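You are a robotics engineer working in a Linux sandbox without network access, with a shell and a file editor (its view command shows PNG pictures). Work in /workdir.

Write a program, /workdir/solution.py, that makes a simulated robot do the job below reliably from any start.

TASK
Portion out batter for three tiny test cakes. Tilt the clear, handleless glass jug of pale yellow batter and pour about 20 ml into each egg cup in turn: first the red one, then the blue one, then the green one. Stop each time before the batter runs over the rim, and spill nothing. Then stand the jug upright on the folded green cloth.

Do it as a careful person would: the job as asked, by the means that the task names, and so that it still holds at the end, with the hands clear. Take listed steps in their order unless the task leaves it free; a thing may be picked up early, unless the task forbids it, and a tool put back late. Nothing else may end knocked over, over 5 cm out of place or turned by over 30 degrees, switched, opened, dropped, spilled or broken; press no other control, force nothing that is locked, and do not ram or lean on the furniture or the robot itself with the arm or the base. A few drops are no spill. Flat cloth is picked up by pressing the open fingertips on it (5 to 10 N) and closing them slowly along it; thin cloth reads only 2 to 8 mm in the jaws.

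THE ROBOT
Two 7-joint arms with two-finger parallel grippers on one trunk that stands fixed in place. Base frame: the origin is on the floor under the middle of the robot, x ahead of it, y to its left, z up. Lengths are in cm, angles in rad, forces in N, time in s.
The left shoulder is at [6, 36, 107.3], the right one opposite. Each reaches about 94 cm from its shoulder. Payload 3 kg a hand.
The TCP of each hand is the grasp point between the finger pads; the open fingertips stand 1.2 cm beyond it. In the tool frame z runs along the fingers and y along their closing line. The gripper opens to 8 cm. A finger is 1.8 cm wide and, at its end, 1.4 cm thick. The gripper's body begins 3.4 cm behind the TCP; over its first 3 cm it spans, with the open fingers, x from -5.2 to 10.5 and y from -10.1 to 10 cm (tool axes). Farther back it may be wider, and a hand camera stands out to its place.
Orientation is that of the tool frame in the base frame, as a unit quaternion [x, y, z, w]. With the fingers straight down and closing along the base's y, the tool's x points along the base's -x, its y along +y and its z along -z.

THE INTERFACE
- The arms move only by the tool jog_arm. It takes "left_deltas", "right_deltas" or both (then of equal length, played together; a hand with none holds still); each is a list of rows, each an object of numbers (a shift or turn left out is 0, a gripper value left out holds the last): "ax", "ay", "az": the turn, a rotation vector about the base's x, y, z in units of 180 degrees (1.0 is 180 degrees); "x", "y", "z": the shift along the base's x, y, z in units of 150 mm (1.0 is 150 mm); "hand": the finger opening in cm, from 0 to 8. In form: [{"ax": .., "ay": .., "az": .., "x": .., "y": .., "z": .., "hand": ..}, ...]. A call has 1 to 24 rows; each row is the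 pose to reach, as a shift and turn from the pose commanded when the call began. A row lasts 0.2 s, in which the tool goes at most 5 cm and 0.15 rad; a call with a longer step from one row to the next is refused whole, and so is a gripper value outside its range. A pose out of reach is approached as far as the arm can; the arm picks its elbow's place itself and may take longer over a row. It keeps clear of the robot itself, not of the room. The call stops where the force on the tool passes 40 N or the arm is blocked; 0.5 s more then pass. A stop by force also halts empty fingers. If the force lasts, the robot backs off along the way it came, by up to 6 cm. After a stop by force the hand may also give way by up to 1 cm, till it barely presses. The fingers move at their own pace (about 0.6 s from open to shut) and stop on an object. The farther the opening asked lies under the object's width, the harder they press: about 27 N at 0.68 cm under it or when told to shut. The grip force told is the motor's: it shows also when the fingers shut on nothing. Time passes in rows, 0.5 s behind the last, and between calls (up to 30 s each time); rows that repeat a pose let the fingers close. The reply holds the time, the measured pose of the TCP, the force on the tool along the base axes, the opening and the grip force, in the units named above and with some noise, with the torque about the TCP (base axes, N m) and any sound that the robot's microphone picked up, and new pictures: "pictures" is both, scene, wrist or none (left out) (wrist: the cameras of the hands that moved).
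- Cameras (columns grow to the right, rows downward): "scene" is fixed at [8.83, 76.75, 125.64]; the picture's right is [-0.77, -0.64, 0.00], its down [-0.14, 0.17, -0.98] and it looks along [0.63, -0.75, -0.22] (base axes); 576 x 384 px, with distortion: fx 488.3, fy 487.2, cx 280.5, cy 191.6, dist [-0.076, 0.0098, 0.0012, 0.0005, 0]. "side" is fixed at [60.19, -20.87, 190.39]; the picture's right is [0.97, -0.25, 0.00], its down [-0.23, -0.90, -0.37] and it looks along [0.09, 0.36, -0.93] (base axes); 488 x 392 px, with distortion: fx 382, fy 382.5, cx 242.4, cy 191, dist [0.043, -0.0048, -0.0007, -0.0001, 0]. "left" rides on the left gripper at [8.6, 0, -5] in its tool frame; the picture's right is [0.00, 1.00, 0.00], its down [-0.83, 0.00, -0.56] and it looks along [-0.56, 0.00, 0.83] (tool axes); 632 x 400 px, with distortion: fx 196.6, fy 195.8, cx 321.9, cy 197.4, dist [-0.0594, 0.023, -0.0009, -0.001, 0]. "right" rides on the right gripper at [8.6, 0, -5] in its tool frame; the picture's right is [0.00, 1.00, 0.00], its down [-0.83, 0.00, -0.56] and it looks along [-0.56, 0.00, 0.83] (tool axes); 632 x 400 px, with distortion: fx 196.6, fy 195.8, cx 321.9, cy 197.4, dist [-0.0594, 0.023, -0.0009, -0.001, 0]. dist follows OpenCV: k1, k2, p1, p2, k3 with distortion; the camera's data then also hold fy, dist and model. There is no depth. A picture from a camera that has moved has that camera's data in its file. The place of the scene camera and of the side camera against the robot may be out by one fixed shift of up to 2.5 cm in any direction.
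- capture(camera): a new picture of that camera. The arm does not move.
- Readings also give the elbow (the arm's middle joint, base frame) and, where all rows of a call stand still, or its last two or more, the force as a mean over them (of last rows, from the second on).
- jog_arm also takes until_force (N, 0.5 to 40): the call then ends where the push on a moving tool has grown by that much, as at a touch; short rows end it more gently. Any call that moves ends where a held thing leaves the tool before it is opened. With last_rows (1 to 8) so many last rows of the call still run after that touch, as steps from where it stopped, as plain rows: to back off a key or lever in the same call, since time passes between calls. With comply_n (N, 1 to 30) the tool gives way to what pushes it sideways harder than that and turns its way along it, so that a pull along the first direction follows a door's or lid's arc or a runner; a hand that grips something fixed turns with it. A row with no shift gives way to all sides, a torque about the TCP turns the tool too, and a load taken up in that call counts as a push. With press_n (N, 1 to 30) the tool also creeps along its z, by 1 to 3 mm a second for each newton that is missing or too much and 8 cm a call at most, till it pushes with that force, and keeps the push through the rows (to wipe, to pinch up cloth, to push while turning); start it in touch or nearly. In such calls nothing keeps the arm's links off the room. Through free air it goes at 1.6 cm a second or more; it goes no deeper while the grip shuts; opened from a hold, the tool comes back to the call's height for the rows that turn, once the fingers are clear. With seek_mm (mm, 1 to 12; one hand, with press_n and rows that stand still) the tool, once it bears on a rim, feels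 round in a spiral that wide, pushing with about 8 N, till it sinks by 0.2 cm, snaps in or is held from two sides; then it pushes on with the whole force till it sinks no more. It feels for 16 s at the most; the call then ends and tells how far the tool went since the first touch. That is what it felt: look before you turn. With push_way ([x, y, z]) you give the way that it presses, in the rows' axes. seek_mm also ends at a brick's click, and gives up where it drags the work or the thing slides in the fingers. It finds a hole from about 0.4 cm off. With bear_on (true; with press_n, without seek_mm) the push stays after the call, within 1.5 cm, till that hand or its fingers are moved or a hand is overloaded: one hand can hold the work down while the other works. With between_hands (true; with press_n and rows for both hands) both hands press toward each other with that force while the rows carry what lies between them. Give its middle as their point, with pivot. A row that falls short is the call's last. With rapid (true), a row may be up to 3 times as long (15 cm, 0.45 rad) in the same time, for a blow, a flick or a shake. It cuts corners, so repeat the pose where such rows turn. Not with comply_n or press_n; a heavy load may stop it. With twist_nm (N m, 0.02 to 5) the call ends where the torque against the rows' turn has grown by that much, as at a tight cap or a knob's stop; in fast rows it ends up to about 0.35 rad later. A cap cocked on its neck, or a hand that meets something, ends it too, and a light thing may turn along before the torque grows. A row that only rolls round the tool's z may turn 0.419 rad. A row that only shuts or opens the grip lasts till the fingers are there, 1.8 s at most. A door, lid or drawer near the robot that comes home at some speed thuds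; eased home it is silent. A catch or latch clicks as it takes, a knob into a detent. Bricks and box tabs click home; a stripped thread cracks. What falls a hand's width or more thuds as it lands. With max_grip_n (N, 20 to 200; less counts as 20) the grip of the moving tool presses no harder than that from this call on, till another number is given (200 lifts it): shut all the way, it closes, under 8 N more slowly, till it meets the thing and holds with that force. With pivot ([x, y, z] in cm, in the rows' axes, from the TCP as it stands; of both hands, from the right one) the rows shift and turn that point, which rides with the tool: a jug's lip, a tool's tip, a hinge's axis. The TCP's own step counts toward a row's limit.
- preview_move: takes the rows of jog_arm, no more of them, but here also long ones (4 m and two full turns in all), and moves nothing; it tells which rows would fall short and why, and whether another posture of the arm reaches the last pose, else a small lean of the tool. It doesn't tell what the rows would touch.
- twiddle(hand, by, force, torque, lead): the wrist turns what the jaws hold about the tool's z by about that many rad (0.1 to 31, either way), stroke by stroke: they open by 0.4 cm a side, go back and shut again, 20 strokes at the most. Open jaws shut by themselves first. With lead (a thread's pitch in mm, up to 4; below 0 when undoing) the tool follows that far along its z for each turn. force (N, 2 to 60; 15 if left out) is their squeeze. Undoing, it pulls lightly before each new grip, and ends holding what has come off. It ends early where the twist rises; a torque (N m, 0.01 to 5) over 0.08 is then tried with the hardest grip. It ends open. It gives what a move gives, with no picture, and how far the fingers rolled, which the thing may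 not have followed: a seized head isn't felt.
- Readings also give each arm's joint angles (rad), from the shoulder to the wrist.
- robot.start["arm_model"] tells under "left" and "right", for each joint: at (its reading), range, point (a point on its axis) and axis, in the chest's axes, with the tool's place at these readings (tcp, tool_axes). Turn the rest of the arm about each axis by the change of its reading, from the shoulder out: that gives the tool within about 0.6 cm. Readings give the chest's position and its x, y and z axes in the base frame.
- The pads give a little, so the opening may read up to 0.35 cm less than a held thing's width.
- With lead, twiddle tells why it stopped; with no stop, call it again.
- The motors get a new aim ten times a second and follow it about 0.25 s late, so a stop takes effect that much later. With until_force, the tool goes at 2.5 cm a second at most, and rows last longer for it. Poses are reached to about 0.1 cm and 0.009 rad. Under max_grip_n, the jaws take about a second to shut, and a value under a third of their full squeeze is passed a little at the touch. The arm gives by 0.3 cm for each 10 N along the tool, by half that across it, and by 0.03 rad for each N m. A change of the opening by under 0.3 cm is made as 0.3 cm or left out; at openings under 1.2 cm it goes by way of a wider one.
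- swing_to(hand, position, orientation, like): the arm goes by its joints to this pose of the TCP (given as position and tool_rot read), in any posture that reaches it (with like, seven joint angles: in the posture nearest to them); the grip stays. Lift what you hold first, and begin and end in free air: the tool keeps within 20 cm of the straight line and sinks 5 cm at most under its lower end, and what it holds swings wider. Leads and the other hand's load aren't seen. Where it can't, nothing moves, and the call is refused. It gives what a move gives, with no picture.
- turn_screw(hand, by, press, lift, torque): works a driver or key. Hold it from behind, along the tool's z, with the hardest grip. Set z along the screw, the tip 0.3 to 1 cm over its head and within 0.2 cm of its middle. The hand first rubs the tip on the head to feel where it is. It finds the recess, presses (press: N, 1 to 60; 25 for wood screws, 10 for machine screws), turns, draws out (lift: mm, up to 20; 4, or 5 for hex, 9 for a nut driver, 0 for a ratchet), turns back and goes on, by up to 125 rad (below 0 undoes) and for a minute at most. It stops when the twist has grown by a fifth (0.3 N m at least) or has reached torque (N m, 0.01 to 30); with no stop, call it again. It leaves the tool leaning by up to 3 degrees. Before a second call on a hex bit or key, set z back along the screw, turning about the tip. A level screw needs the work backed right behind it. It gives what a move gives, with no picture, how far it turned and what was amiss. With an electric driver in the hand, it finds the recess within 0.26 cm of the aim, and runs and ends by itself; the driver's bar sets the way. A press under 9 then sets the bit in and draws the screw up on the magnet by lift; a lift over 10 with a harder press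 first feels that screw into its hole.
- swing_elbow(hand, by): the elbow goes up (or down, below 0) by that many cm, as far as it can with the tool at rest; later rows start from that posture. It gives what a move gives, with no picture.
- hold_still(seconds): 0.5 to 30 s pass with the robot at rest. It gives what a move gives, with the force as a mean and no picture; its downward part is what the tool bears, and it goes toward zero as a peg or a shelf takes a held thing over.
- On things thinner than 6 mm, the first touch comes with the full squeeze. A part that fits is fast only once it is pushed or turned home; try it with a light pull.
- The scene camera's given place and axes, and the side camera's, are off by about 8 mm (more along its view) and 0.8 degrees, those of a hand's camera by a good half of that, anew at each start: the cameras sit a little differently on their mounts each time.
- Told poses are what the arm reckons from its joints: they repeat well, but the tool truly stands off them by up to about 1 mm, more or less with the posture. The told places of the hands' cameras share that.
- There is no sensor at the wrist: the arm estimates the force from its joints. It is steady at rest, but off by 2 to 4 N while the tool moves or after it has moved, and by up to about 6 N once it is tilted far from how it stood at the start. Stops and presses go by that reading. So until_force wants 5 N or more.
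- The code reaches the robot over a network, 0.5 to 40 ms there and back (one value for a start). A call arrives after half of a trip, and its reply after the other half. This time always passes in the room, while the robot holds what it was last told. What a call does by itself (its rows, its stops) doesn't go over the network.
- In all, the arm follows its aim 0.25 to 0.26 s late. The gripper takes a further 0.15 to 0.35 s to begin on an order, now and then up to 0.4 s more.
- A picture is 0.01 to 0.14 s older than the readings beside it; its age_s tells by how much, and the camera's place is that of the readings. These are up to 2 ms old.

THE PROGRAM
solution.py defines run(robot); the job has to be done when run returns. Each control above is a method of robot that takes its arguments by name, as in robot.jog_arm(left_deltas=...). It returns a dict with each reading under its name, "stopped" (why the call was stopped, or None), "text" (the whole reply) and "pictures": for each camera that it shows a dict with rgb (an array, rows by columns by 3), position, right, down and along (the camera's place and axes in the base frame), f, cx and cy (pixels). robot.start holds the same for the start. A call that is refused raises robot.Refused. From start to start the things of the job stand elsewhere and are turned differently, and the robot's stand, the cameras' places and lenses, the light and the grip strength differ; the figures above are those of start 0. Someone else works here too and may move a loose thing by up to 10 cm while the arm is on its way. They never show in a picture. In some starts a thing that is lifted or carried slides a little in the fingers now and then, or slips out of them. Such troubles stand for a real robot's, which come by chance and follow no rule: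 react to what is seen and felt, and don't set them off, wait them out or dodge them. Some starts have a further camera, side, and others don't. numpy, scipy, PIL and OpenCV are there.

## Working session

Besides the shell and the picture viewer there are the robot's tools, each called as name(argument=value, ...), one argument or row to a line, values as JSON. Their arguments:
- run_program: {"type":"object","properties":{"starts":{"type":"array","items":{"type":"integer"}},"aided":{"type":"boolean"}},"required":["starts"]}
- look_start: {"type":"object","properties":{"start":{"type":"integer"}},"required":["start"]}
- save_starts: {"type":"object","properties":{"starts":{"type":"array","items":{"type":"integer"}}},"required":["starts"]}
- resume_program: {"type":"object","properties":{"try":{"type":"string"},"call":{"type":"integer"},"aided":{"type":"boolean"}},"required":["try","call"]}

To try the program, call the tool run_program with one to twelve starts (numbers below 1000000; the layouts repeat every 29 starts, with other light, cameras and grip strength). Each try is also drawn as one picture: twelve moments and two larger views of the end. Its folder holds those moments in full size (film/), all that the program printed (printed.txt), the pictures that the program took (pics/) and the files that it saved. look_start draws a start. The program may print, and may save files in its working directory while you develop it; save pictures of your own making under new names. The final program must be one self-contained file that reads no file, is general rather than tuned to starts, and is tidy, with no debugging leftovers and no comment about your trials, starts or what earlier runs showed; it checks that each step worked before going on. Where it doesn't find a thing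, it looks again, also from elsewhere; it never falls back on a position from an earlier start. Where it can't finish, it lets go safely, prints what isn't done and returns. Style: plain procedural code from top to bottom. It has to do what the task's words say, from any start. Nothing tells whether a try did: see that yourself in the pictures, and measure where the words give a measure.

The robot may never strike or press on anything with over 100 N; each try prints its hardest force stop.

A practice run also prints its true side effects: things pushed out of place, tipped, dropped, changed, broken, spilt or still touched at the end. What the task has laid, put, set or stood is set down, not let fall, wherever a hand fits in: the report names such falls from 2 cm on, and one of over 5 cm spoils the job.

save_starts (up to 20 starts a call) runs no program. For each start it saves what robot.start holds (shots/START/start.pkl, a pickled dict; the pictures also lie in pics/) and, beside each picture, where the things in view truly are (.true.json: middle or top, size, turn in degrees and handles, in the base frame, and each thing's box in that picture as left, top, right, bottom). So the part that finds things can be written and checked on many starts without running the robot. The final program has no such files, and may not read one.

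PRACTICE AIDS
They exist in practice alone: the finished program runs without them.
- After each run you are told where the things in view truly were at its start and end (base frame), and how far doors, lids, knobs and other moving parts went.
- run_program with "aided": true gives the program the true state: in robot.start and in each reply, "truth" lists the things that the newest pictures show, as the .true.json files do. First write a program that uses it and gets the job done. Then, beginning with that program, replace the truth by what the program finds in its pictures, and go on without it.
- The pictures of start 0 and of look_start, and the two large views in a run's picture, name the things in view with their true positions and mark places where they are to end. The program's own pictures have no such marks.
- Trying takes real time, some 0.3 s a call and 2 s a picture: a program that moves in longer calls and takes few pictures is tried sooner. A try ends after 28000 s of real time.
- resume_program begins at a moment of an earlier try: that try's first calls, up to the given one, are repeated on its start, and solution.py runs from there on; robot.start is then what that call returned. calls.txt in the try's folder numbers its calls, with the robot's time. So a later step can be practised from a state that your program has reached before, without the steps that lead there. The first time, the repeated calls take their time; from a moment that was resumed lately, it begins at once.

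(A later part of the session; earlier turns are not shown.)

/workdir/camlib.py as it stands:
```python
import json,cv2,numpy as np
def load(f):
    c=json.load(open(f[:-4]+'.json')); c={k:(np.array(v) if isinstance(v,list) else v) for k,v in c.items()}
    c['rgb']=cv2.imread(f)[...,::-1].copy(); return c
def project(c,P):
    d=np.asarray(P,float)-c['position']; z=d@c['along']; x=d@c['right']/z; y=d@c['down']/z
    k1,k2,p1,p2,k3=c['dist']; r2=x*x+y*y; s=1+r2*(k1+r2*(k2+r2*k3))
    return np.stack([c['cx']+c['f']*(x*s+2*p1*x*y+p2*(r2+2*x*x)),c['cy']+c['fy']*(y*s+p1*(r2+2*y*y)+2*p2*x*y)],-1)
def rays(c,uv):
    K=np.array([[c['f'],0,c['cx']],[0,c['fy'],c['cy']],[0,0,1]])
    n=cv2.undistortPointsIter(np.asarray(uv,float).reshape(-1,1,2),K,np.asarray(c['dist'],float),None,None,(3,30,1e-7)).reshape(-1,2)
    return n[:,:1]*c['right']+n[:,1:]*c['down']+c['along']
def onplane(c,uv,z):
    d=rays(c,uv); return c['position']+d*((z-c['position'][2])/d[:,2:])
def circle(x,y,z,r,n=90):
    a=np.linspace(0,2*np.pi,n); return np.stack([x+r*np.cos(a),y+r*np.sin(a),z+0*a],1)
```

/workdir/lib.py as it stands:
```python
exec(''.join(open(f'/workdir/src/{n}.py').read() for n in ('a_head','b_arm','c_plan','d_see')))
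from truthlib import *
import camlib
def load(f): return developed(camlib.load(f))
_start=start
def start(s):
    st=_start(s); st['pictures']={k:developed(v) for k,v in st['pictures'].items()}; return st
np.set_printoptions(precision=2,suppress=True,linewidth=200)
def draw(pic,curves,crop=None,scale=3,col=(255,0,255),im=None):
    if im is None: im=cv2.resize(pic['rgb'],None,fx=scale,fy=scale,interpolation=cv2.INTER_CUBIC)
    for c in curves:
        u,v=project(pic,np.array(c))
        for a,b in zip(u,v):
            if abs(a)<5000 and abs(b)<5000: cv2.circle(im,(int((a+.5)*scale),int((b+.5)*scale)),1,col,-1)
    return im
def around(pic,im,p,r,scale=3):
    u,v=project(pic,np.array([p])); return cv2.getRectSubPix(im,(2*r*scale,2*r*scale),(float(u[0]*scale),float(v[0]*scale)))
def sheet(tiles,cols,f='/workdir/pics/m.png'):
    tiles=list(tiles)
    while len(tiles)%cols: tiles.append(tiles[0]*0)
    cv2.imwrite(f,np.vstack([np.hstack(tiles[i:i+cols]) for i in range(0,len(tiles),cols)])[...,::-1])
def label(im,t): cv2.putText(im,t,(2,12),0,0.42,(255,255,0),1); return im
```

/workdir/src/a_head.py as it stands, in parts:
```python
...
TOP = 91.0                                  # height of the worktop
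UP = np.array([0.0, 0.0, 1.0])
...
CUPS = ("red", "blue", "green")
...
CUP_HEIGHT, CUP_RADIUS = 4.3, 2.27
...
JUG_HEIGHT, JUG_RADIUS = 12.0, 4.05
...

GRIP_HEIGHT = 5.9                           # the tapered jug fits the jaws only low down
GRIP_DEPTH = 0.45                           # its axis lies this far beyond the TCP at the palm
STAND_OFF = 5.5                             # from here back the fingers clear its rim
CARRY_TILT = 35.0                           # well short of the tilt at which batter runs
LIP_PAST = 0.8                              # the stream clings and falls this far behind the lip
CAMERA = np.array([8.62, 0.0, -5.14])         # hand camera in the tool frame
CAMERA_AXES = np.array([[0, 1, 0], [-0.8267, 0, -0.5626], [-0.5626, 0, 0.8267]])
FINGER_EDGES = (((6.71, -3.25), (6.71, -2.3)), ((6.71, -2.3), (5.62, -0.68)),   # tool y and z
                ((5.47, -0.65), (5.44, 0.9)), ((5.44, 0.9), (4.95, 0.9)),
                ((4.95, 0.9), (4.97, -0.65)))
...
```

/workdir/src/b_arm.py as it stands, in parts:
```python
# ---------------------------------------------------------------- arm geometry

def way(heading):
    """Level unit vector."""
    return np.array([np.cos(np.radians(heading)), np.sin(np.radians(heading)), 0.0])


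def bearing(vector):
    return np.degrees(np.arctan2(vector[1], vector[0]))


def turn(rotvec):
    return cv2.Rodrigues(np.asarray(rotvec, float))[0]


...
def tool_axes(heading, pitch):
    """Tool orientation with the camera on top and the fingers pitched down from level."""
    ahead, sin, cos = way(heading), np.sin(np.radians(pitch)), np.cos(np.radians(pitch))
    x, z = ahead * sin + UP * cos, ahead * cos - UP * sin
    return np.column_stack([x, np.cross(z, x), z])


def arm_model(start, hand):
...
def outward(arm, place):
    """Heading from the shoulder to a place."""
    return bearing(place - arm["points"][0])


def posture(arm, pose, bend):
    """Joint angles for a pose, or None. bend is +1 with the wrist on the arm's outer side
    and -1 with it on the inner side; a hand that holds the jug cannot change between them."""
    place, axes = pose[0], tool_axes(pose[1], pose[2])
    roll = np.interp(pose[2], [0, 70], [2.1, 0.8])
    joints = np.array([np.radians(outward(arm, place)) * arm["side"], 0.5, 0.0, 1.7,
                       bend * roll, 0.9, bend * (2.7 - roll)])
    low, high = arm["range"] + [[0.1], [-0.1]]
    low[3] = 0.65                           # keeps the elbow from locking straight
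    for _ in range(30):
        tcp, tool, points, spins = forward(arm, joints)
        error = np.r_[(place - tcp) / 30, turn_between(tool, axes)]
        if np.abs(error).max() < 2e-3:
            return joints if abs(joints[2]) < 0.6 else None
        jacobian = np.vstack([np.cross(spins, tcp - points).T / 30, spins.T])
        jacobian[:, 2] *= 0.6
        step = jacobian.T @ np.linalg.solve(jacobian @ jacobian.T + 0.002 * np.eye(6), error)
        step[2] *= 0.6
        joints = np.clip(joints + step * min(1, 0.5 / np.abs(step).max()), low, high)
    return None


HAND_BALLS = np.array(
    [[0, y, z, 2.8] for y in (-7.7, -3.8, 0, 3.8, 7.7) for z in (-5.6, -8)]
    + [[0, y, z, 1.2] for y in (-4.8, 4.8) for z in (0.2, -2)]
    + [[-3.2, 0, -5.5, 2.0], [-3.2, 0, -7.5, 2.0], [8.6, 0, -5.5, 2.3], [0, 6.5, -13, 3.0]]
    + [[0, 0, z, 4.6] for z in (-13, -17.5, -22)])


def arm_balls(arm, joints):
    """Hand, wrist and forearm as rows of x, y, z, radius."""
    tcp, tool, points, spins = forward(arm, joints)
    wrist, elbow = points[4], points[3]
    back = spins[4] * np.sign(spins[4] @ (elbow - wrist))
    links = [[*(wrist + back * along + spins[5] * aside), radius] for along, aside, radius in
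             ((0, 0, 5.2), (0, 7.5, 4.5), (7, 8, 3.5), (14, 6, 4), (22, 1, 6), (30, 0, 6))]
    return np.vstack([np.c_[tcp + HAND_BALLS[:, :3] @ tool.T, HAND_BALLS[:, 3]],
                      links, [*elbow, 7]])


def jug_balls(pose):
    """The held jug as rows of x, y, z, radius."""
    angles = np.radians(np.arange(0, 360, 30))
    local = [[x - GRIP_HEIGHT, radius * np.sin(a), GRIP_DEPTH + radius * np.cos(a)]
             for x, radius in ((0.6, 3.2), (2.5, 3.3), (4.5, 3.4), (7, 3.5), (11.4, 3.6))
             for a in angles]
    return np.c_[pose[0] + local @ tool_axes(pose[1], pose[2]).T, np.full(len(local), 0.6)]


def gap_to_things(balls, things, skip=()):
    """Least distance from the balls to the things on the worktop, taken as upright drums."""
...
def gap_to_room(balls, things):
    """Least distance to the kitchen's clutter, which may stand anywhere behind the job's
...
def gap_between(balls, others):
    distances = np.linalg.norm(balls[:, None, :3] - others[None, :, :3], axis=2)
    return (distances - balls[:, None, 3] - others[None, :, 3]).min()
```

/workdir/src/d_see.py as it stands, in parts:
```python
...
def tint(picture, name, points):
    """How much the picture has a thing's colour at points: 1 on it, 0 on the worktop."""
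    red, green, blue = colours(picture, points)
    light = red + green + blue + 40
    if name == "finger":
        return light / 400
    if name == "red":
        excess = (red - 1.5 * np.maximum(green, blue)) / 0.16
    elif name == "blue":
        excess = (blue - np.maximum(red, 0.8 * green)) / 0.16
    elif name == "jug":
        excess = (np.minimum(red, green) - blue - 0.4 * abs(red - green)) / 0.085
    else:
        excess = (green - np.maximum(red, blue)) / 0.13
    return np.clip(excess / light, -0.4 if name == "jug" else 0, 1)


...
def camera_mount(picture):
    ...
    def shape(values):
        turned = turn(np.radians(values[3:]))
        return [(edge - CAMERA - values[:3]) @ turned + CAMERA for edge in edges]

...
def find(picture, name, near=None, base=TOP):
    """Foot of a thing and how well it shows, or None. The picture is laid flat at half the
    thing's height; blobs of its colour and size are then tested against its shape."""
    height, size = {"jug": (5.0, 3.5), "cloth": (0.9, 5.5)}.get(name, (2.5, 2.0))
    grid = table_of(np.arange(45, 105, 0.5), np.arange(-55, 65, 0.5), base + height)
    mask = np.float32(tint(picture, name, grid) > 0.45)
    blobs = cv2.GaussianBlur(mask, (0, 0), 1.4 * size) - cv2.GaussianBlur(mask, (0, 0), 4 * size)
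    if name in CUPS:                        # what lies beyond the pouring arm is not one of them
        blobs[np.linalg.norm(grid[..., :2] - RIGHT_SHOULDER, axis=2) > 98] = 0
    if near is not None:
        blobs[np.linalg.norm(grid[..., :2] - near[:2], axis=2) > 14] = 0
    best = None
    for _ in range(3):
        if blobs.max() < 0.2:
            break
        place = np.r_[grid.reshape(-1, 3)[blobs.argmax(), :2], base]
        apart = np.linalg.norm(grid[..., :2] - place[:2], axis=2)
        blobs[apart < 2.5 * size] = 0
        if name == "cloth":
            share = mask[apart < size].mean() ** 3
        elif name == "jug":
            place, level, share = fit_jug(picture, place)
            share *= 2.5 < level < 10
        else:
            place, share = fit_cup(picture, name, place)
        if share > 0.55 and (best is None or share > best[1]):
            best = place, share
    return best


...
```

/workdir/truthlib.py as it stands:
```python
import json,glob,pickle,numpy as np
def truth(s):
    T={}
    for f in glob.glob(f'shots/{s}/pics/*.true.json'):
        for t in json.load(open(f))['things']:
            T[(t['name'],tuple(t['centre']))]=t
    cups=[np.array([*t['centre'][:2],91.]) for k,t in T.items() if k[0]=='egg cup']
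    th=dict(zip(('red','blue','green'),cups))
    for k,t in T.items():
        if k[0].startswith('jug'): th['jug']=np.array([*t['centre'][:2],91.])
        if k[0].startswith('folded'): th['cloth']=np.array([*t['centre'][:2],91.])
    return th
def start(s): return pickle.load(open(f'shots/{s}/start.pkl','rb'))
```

```bash
cd /workdir && python3 - <<'E'
import re
s=open('src/d_see.py').read()
s=s.replace("(red - 1.5 * np.maximum(green, blue)) / 0.16","(red - green - 1.3 * abs(green - blue)) / 0.18")
s=s.replace("""        if share > 0.55 and (best""","""        apart = np.linalg.norm(grid[..., :2] - place[:2], axis=2)
        share *= 1 - mask[abs(apart - 2.6 * size) < 0.4 * size].mean()
        if share > 0.52 and (best""")
s=s.replace("turned = turn(np.radians(values[3:]))","turned = turn(np.radians(values[3:]))")
open('src/d_see.py','w').write(s)

s=open('src/a_head.py').read()
i=s.index('GRIP_HEIGHT'); j=s.index('CAMERA = ')
s=s[:i]+'''GRIP_HEIGHT = 5.9                           # the tapered jug fits the jaws only low down
GRIP_PITCH = 12.0                           # lifts the hand's body over the cups
GRIP_DEPTH = 0.95                           # the jug's axis beyond the TCP when it meets the palm
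STAND_OFF = 5.8                             # from here back the fingers clear the jug
CARRY_TILT = 28.0                           # well short of the tilt at which batter runs
STEEPEST = 68.0
LIP_PAST = 0.7                              # the stream clings and falls this far behind the lip
OVER_CUPS, OVER_JUG = 6.0, 13.5             # lifts that take the jug or a hand over things
'''+s[j:]
open('src/a_head.py','w').write(s)

s=open('src/b_arm.py').read()
s=s.replace("place, axes = pose[0], tool_axes(pose[1], pose[2])","place, axes = pose[:3], tool_axes(*pose[3:])").replace("np.interp(pose[2], [0, 70]","np.interp(pose[4], [0, 70]")
i=s.index('HAND_BALLS = '); j=s.index('def arm_balls')
s=s[:i]+'''HAND_BALLS = np.array(
    [[0, y, z, radius] for y in (-7.8, -4.5, 4.5, 7.8) for z, radius in ((-5.2, 1.9), (-8.2, 2.55))]
    + [[0, y, z, 1.1] for y in (-4.7, -5.6, 4.7, 5.6) for z in (0.2, -2.3)]
    + [[-3.2, y, z, 2.0] for y in (-1.5, 1.5) for z in (-5.5, -7.5)]
    + [[0, 0, z, 4.6] for z in (-13, -17.5, -22)] + [[8.6, 0, -5.5, 2.3], [0, 6.5, -13, 3.0]])


'''+s[j:]
s=s.replace("return np.c_[pose[0] + local @ tool_axes(pose[1], pose[2]).T, np.full(len(local), 0.6)]","""axes = tool_axes(pose[3], pose[4] - GRIP_PITCH)
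    return np.c_[pose[:3] + local @ axes.T, np.full(len(local), 0.6)]""")
s=s.replace("# ---------------------------------------------------------------- arm geometry\n","# ---------------------------------------------------------------- arm geometry\n# A pose is x, y, z of the TCP, the fingers' heading and their pitch below level.\n")
open('src/b_arm.py','w').write(s)
E
cat > src/c_plan.py <<'E'
# ---------------------------------------------------------------- choosing poses

def park_pose(arm, bend):
    place = np.array([54.0, -40.0 * arm["side"], TOP + 30])
    return np.r_[place, outward(arm, place) + 42 * arm["side"] * bend, 20.0]


def grip_pose(foot, heading, back=GRIP_DEPTH, rise=0.0):
    """The hand at a jug that stands at foot."""
    return np.r_[foot - way(heading) * back + UP * (GRIP_HEIGHT + rise), heading, GRIP_PITCH]


def plan_grip(arm, bend, foot, things):
    """Best way to take or leave the jug at foot, as (score, heading), or None."""
    choices = []
    skip = ("jug", "cloth") if foot[2] > TOP + 0.5 else ("jug",)
    for slant in range(26, 80, 5):
        heading = outward(arm, foot) + arm["side"] * bend * slant
        gap = 3.0
        for back in (GRIP_DEPTH - 0.6, 3.0, STAND_OFF):
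            joints = posture(arm, grip_pose(foot, heading, back), bend)
            if joints is None or abs(joints[4]) > 2.65:
                break
            balls = arm_balls(arm, joints)
            gap = min(gap, gap_to_things(balls, things, skip),
                      gap_to_room(balls, {**things, "spot": foot}))
            if gap < 0.5:
                break
        else:
            choices.append((gap - 0.02 * abs(slant - 42), heading))
    return max(choices, default=None)


def pour_pose(cup, heading, tilt, rise):
    """The hand with the jug's lip over the cup, as low as the jug's foot allows."""
    height = max(JUG_HEIGHT * np.cos(np.radians(tilt)) + 0.7, CUP_HEIGHT + 1.8) + rise
    lip = tool_axes(heading, tilt) @ [JUG_HEIGHT - GRIP_HEIGHT, 0, GRIP_DEPTH + JUG_RADIUS]
    return np.r_[cup + way(heading) * LIP_PAST + UP * height - lip, heading, tilt + GRIP_PITCH]


def watch_choices(arm, cup, things):
    """Poses from which the left camera looks into a cup, as (cost, pose, side, balls): side
    is the camera's bearing from the cup, and the balls cover the arm on its way there."""
    choices = []
    for side in range(60, 151, 15):
        for distance in (13, 16, 19, 22, 26):
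            for heading in (side - 180, side - 155):
                camera = cup + way(side) * distance + UP * (CUP_HEIGHT + distance)
                pose = np.r_[camera - tool_axes(heading, 24) @ CAMERA, heading, 24]
                if outward(arm, pose[:3]) - heading < 15:
                    continue
                postures = [posture(arm, pose + [0, 0, rise, 0, 0], 1) for rise in (0, 8)]
                if any(joints is None for joints in postures):
                    continue
                balls = np.vstack([arm_balls(arm, joints) for joints in postures])
                if gap_to_things(balls, things, ("jug",)) > 2.5 and gap_to_room(balls, things) > 0:
                    choices.append((distance + (heading > side - 180), pose, side, balls))
    return choices


def plan_pour(arms, bend, name, things):
    """Heading and extra height of the jug and the watching pose for one cup, or None."""
    arm, cup = arms["right"], things[name]
    watches = watch_choices(arms["left"], cup, things)
    best = None
    for rise in (0.0, 1.5, 3.0, 4.5):
        for slant in (range(45, 101, 8) if bend > 0 else range(-70, 11, 8)):
            heading = outward(arm, cup) + slant
            poses = [pour_pose(cup, heading, tilt, height) for tilt, height in
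                     ((CARRY_TILT, OVER_CUPS), (45, rise), (55, rise), (STEEPEST, rise))]
            jug = np.vstack([jug_balls(pose) for pose in poses])
            gap = gap_to_things(jug, things, ("jug", name))
            postures = [posture(arm, pose, bend) for pose in poses] if gap > 0.9 else [None]
            if any(joints is None for joints in postures):
                continue
            balls = np.vstack([arm_balls(arm, joints) for joints in postures])
            if gap_to_room(balls, things) < 0 or gap_to_things(balls, things, ("jug",)) < 0.9:
                continue
            balls = np.vstack([balls, jug[::3]])
            for cost, pose, side, watcher in watches:
                facing = side - heading             # 0 from the front, 90 from the jug's side
                room = gap_between(balls, watcher)
                cost += (0.15 * max(0, facing - 75) + 0.1 * max(0, 50 - facing)
                         + 3 * max(0, 2.5 - gap) + max(0, 6 - room) + 6 * rise)
                if facing < 115 and room > 3.5 and (best is None or cost < best["cost"]):
                    best = {"cost": cost, "heading": heading, "rise": rise, "watch": pose}
        if best:
            return best
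    return None


def plan_spot(arms, giver, takers, things):
    """A free place on the worktop where giver can leave the jug and one of takers get it.
    Each of these is a hand and its bend."""
    places = np.array(list(things.values()))
    best = (0.0, None)
    for x in np.arange(places[:, 0].min() + 2, places[:, 0].max(), 4):
        for y in np.arange(max(places[:, 1].min(), -20), min(places[:, 1].max(), 25), 4):
            spot = np.array([x, y, TOP])
            room = gap_to_things(np.array([[*spot, JUG_RADIUS]]), things, ("jug",))
            given = room > 2.5 and plan_grip(arms[giver[0]], giver[1], spot, things)
            if not given or min(room - 2, given[0]) <= best[0]:
                continue
            for hand, bend in takers:
                taken = plan_grip(arms[hand], bend, spot, things)
                if taken and min(room - 2, given[0], taken[0]) > best[0]:
                    best = (min(room - 2, given[0], taken[0]), spot)
            if best[0] > 2.5:
                return best[1]
    return best[1]


E
cat > study.py <<'E'
from lib import *
for s in range(29):
    st=start(s); th=truth(s); arms={h:arm_model(st,h) for h in ('left','right')}
    t0=time.time()
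    def f(h,p):
        o=[]
        for b in (1,-1):
            g=plan_grip(arms[h],b,p,th)
            if g: o.append(f'{b:+d}:{g[1]:.0f}({g[0]:.1f})')
        return ' '.join(o)
    cl=th['cloth']+UP*1.7
    print(s,'R grip',f('right',th['jug']),'| L grip',f('left',th['jug']),'| R cloth',f('right',cl),'| L cloth',f('left',cl))
    tk=[('left',b) for b in (1,-1) if plan_grip(arms['left'],b,cl,th)]
    for b in (1,-1):
        o=[]
        for n in CUPS:
            p=plan_pour(arms,b,n,th)
            if p:
                cam=p['watch'][:3]+tool_axes(*p['watch'][3:])@CAMERA-th[n]
                o.append(f"{n} c{p['cost']:.0f} h{p['heading']:.0f} r{p['rise']} d{np.hypot(*cam[:2]):.0f} f{bearing(cam)-p['heading']:.0f}")
            else: o.append(n+' NONE')
        t1=time.time()
        print('    ',b,' | '.join(o),f'{time.time()-t0:.1f}s spot',plan_spot(arms,('right',b),tk,th),f'{time.time()-t1:.1f}s')
for h in arms:
    for b in (1,-1): print(h,b,posture(arms[h],park_pose(arms[h],b),b))
E
python3 study.py
```

```text
0 R grip +1:100(1.6) -1:-2(3.0) | L grip +1:-57(3.0) -1:25(3.0) | R cloth  | L cloth -1:43(3.0)
     1 red c13 h81 r0.0 d13 f54 | blue c14 h79 r0.0 d13 f41 | green c13 h67 r0.0 d13 f53 1.5s spot [66.7 24.  91. ] 0.4s
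     -1 red c13 h-2 r0.0 d13 f62 | blue c16 h20 r0.0 d13 f70 | green c16 h0 r0.0 d16 f75 3.1s spot [66.7 12.  91. ] 0.2s
1 R grip +1:85(0.4) -1:-27(2.8) | L grip +1:-75(3.0) -1:-8(1.2) | R cloth  | L cloth -1:45(3.0)
     1 red c13 h70 r0.0 d13 f50 | blue c13 h67 r0.0 d13 f53 | green c16 h52 r0.0 d16 f53 1.5s spot [63.7  8.  91. ] 0.3s
     -1 red c13 h-5 r0.0 d13 f65 | blue c20 h8 r0.0 d16 f82 | green c16 h1 r0.0 d16 f74 3.1s spot [63.7 -4.  91. ] 0.2s
2 R grip +1:66(2.8) -1:-11(0.7) | L grip +1:-58(3.0) -1:59(1.4) | R cloth  | L cloth -1:50(3.0)
     1 red c14 h94 r0.0 d13 f41 | blue c16 h80 r0.0 d13 f40 | green c13 h61 r0.0 d13 f59 1.5s spot [ 63.4 -12.   91. ] 0.2s
     -1 red c13 h3 r0.0 d13 f57 | blue c30 h-19 r0.0 d22 f109 | green c15 h10 r0.0 d13 f65 3.0s spot [ 63.4 -16.   91. ] 0.2s
3 R grip -1:-33(2.5) | L grip +1:-50(1.5) -1:17(0.7) | R cloth +1:84(3.0) -1:7(2.9) | L cloth -1:33(3.0)
     1 red c14 h80 r0.0 d13 f40 | blue c15 h79 r0.0 d13 f26 | green c14 h62 r0.0 d13 f43 1.4s spot [80.8 12.  91. ] 0.9s
     -1 red c13 h13 r0.0 d13 f62 | blue c16 h20 r0.0 d13 f70 | green c16 h3 r0.0 d16 f72 3.5s spot [64.8  8.  91. ] 0.2s
4 R grip +1:95(2.2) | L grip +1:-99(1.3) -1:43(0.2) | R cloth  | L cloth -1:41(3.0)
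     1 red c13 h89 r0.0 d13 f46 | blue c13 h72 r0.0 d13 f48 | green c13 h56 r0.0 d13 f64 1.6s spot [ 63.5 -20.   91. ] 0.1s
     -1 red c13 h-2 r0.0 d13 f62 | blue c18 h13 r0.0 d16 f77 | green c17 h5 r0.0 d16 f70 3.1s spot [ 63.5 -20.   91. ] 0.1s
5 R grip +1:107(0.1) -1:-15(2.9) | L grip +1:-64(2.9) -1:-2(1.4) | R cloth +1:83(3.0) -1:6(2.9) | L cloth -1:32(3.0)
     1 red c18 h77 r0.0 d13 f43 | blue c14 h77 r0.0 d13 f43 | green c16 h66 r0.0 d16 f54 1.4s spot [79.4  8.  91. ] 0.6s
     -1 red c13 h2 r0.0 d13 f58 | blue c24 h10 r0.0 d16 f80 | green c16 h7 r0.0 d16 f68 3.2s spot [67.4  4.  91. ] 0.2s
6 R grip +1:61(2.7) -1:-6(3.0) | L grip +1:-71(3.0) -1:11(3.0) | R cloth  | L cloth -1:41(3.0)
     1 red c13 h68 r0.0 d13 f52 | blue c13 h71 r0.0 d13 f49 | green c16 h53 r0.0 d16 f52 1.6s spot [65.  8. 91.] 0.4s
     -1 red c13 h9 r0.0 d13 f66 | blue c18 h12 r0.0 d16 f78 | green c17 h2 r0.0 d16 f73 3.5s spot [65. -8. 91.] 0.1s
7 R grip +1:56(0.4) -1:-11(3.0) | L grip +1:-68(3.0) -1:9(2.9) | R cloth  | L cloth -1:43(3.0)
     1 red c16 h81 r0.0 d13 f39 | blue c16 h66 r0.0 d16 f54 | green c14 h65 r0.0 d13 f40 1.4s spot [63.7  8.  91. ] 0.3s
     -1 red c13 h14 r0.0 d13 f61 | blue c16 h15 r0.0 d16 f75 | green c16 h-10 r0.0 d16 f70 2.7s spot [63.7  0.  91. ] 0.2s
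8 R grip +1:96(0.6) -1:-6(3.0) | L grip +1:-72(3.0) -1:10(3.0) | R cloth +1:92(3.0) -1:10(3.0) | L cloth +1:-27(0.7) -1:40(3.0)
     1 red c14 h76 r0.0 d13 f44 | blue c14 h69 r0.0 d13 f36 | green c16 h59 r0.0 d16 f46 1.2s spot [59.8 12.  91. ] 0.5s
     -1 red c13 h1 r0.0 d13 f59 | blue c33 h-22 r0.0 d22 f112 | green c14 h8 r0.0 d13 f52 2.7s spot [59.8  0.  91. ] 0.2s
9 R grip +1:78(1.2) -1:-4(3.0) | L grip +1:-63(3.0) -1:19(3.0) | R cloth  | L cloth -1:46(3.0)
     1 red c14 h76 r0.0 d13 f44 | blue c15 h72 r0.0 d13 f33 | green c13 h57 r0.0 d13 f63 2.0s spot [70.8 20.  91. ] 0.4s
     -1 red c13 h17 r0.0 d13 f58 | blue c18 h13 r0.0 d16 f77 | green c17 h6 r0.0 d16 f69 3.8s spot [ 70.8 -20.   91. ] 0.1s
10 R grip +1:68(1.9) -1:-4(3.0) | L grip +1:-62(3.0) -1:20(3.0) | R cloth  | L cloth +1:-25(0.8) -1:42(3.0)
     1 red c17 h74 r0.0 d13 f46 | blue c40 h87 r3.0 d16 f33 | green c16 h57 r0.0 d16 f48 1.1s spot [66.2 16.  91. ] 0.6s
     -1 red c14 h15 r0.0 d13 f60 | blue c23 h-4 r0.0 d19 f94 | green c16 h-2 r0.0 d16 f77 2.6s spot [66.2  0.  91. ] 0.2s
11 R grip +1:108(2.5) -1:1(3.0) | L grip +1:-64(3.0) -1:18(3.0) | R cloth  | L cloth -1:34(3.0)
     1 red c35 h77 r3.0 d13 f43 | blue c13 h67 r0.0 d13 f53 | green c14 h65 r0.0 d13 f40 1.3s spot [60.8 12.  91. ] 0.3s
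     -1 red c13 h2 r0.0 d13 f58 | blue c19 h16 r0.0 d13 f74 | green c16 h-10 r0.0 d16 f70 2.8s spot [60.8  0.  91. ] 0.2s
12 R grip +1:82(2.7) -1:-40(0.1) | L grip +1:-64(0.6) -1:23(0.7) | R cloth +1:107(2.1) -1:5(3.0) | L cloth +1:-35(2.7) -1:32(3.0)
     1 red c14 h91 r0.0 d13 f44 | blue c13 h73 r0.0 d13 f47 | green c13 h66 r0.0 d13 f54 1.5s spot [77.7  4.  91. ] 1.4s
     -1 red c13 h32 r0.0 d13 f58 | blue c22 h14 r0.0 d16 f76 | green c14 h7 r0.0 d13 f68 4.4s spot [65.7 -8.  91. ] 0.2s
13 R grip +1:99(2.5) -1:-8(3.0) | L grip +1:-47(1.6) -1:20(3.0) | R cloth  | L cloth -1:33(3.0)
     1 red c30 h113 r1.5 d13 f7 | blue c16 h71 r0.0 d13 f34 | green c16 h62 r0.0 d16 f58 1.4s spot [80.3  8.  91. ] 0.5s
     -1 red c13 h14 r0.0 d13 f61 | blue c34 h-20 r0.0 d22 f110 | green c16 h3 r0.0 d16 f72 3.3s spot [72.3  0.  91. ] 0.1s
14 R grip +1:72(3.0) -1:-45(0.1) | L grip +1:-100(2.3) -1:52(0.8) | R cloth  | L cloth -1:43(3.0)
     1 red c14 h91 r0.0 d13 f44 | blue c13 h74 r0.0 d13 f46 | green c14 h61 r0.0 d13 f44 1.5s spot [64.2 -4.  91. ] 0.4s
     -1 red c13 h0 r0.0 d13 f60 | blue c18 h15 r0.0 d16 f75 | green c14 h2 r0.0 d13 f58 3.3s spot [ 64.2 -16.   91. ] 0.1s
15 R grip +1:105(0.2) -1:-17(2.8) | L grip +1:-62(2.9) -1:0(1.1) | R cloth +1:73(2.8) -1:6(2.8) | L cloth -1:33(3.0)
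     1 red c14 h81 r0.0 d13 f39 | blue c47 h73 r4.5 d16 f47 | green c13 h58 r0.0 d13 f62 1.4s spot [ 66.2 -16.   91. ] 0.4s
     -1 red c13 h-2 r0.0 d13 f62 | blue c20 h14 r0.0 d16 f76 | green c15 h7 r0.0 d13 f68 3.1s spot [66.2  8.  91. ] 0.2s
16 R grip +1:73(0.7) -1:-29(2.6) | L grip +1:-65(3.0) -1:17(0.7) | R cloth  | L cloth -1:50(3.0)
     1 red c14 h82 r0.0 d13 f38 | blue c15 h73 r0.0 d13 f32 | green c13 h64 r0.0 d13 f56 1.4s spot [64.8 20.  91. ] 0.3s
     -1 red c13 h-1 r0.0 d13 f61 | blue c51 h-18 r3.0 d22 f108 | green c14 h5 r0.0 d13 f70 3.0s spot [64.8 12.  91. ] 0.2s
17 R grip +1:80(0.5) -1:-17(2.9) | L grip +1:-55(2.7) -1:-3(1.3) | R cloth +1:87(3.0) -1:5(3.0) | L cloth +1:-35(2.3) -1:32(3.0)
     1 red c16 h76 r0.0 d13 f44 | blue c13 h62 r0.0 d13 f58 | green c17 h61 r0.0 d16 f44 1.3s spot [72.1  8.  91. ] 0.7s
     -1 red c13 h1 r0.0 d13 f59 | blue c18 h19 r0.0 d13 f71 | green c16 h2 r0.0 d16 f73 3.1s spot [64.1  0.  91. ] 0.1s
18 R grip +1:94(0.5) -1:-3(3.0) | L grip -1:7(2.0) | R cloth +1:66(2.9) | L cloth -1:13(2.8)
     1 red c13 h84 r0.0 d13 f51 | blue c13 h75 r0.0 d13 f45 | green c13 h64 r0.0 d13 f56 1.4s spot [78. -4. 91.] 0.4s
     -1 red c13 h25 r0.0 d13 f65 | blue c15 h16 r0.0 d13 f74 | green c14 h5 r0.0 d13 f70 3.3s spot [66. 12. 91.] 0.5s
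19 R grip +1:88(0.6) -1:-9(3.0) | L grip +1:-64(3.0) -1:13(2.9) | R cloth  | L cloth -1:36(3.0)
     1 red c14 h75 r0.0 d13 f45 | blue c15 h71 r0.0 d13 f34 | green c13 h60 r0.0 d13 f60 1.6s spot [68.1 16.  91. ] 0.3s
     -1 red c13 h16 r0.0 d13 f59 | blue c16 h20 r0.0 d13 f70 | green c16 h1 r0.0 d16 f74 3.2s spot [68.1  4.  91. ] 0.2s
20 R grip +1:113(2.4) -1:1(3.0) | L grip +1:-60(3.0) -1:22(3.0) | R cloth  | L cloth -1:46(3.0)
     1 red c14 h79 r0.0 d13 f41 | blue c13 h78 r0.0 d13 f57 | green c16 h67 r0.0 d16 f53 1.4s spot [65.9 16.  91. ] 0.2s
     -1 red c13 h-4 r0.0 d13 f64 | blue c19 h19 r0.0 d13 f71 | green c14 h16 r0.0 d13 f59 3.0s spot [65.9  8.  91. ] 0.2s
21 R grip +1:75(0.7) -1:-42(2.4) | L grip +1:-55(2.8) -1:12(0.6) | R cloth  | L cloth -1:29(3.0)
     1 red c14 h80 r0.0 d13 f40 | blue c13 h69 r0.0 d13 f51 | green c13 h58 r0.0 d13 f62 1.7s spot [ 69.8 -16.   91. ] 1.3s
     -1 red c13 h13 r0.0 d13 f62 | blue c26 h-6 r0.0 d19 f96 | green c16 h7 r0.0 d13 f68 4.4s spot [ 69.8 -20.   91. ] 0.1s
22 R grip +1:97(1.4) -1:-10(3.0) | L grip -1:12(3.0) | R cloth +1:83(3.0) -1:1(3.0) | L cloth +1:-43(2.7) -1:24(3.0)
     1 red c43 h71 r4.5 d13 f49 | blue c13 h73 r0.0 d13 f47 | green c13 h63 r0.0 d13 f57 1.3s spot [77.9  4.  91. ] 0.9s
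     -1 red c13 h-4 r0.0 d13 f64 | blue c19 h22 r0.0 d13 f68 | green c14 h4 r0.0 d13 f71 3.4s spot [65.9 -4.  91. ] 0.3s
23 R grip +1:75(0.6) -1:-2(3.0) | L grip +1:-56(2.9) -1:21(3.0) | R cloth  | L cloth +1:-28(2.6) -1:39(3.0)
     1 red c13 h81 r0.0 d13 f54 | blue c15 h74 r0.0 d13 f31 | green c13 h61 r0.0 d13 f59 1.7s spot [81. 16. 91.] 1.1s
     -1 red c13 h14 r0.0 d13 f61 | blue c20 h15 r0.0 d16 f75 | green c13 h10 r0.0 d13 f65 4.3s spot [69. 12. 91.] 0.3s
24 R grip +1:106(-0.1) -1:-6(3.0) | L grip +1:-68(3.0) -1:9(2.9) | R cloth  | L cloth +1:-23(0.5) -1:44(3.0)
     1 red c23 h118 r0.0 d13 f2 | blue c15 h70 r0.0 d13 f35 | green c16 h70 r0.0 d16 f50 1.2s spot [63.8 20.7 91. ] 0.6s
     -1 red c13 h-5 r0.0 d13 f65 | blue c17 h27 r0.0 d13 f63 | green c16 h-13 r0.0 d16 f73 2.9s spot [63.8  4.7 91. ] 0.2s
25 R grip -1:-11(2.9) | L grip +1:-65(3.0) -1:2(1.5) | R cloth  | L cloth +1:-36(2.8) -1:41(3.0)
     1 red c14 h81 r0.0 d13 f39 | blue c15 h73 r0.0 d13 f32 | green c13 h63 r0.0 d13 f57 1.5s spot [76.6 20.  91. ] 1.6s
     -1 red c13 h-2 r0.0 d13 f62 | blue c19 h22 r0.0 d13 f68 | green c14 h4 r0.0 d13 f56 4.4s spot [68.6  8.  91. ] 0.2s
26 R grip +1:93(1.4) -1:-4(3.0) | L grip +1:-67(3.0) -1:15(3.0) | R cloth  | L cloth +1:-24(0.5) -1:43(3.0)
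     1 red c31 h118 r1.5 d13 f2 | blue c14 h76 r0.0 d13 f44 | green c17 h67 r0.0 d16 f38 1.1s spot [58.8 12.  91. ] 0.4s
     -1 red c13 h-5 r0.0 d13 f65 | blue c15 h25 r0.0 d13 f65 | green c16 h-8 r0.0 d16 f68 2.7s spot [58.8  0.  91. ] 0.1s
27 R grip +1:95(0.4) -1:-2(3.0) | L grip +1:-68(3.0) -1:4(2.8) | R cloth  | L cloth +1:-17(1.8) -1:50(3.0)
     1 red c14 h83 r0.0 d13 f37 | blue c13 h68 r0.0 d13 f52 | green c17 h63 r0.0 d13 f12 1.4s spot [58.1 16.  91. ] 0.4s
     -1 red c13 h0 r0.0 d13 f60 | blue c15 h25 r0.0 d13 f65 | green c13 h-4 r0.0 d13 f64 3.0s spot [58.1  8.  91. ] 0.3s
28 R grip +1:75(1.0) -1:-17(0.6) | L grip +1:-61(1.6) -1:46(0.1) | R cloth +1:67(2.7) -1:10(2.8) | L cloth -1:29(3.0)
     1 red c14 h85 r0.0 d13 f35 | blue c14 h66 r0.0 d13 f39 | green c17 h67 r0.0 d16 f38 1.0s spot [70.4 -8.  91. ] 0.6s
     -1 red c13 h2 r0.0 d13 f58 | blue c19 h15 r0.0 d13 f75 | green c13 h-0 r0.0 d13 f60 2.6s spot [58.4  8.  91. ] 0.1s
left 1 [-0.24 -0.54 -0.05  2.53  1.44  0.85  1.3 ]
left -1 [ 0.07 -0.54  0.05  2.54 -1.44  0.85 -1.3 ]
right 1 [-0.23 -0.54 -0.05  2.53  1.44  0.85  1.3 ]
right -1 [ 0.07 -0.54  0.05  2.53 -1.44  0.85 -1.3 ]
```

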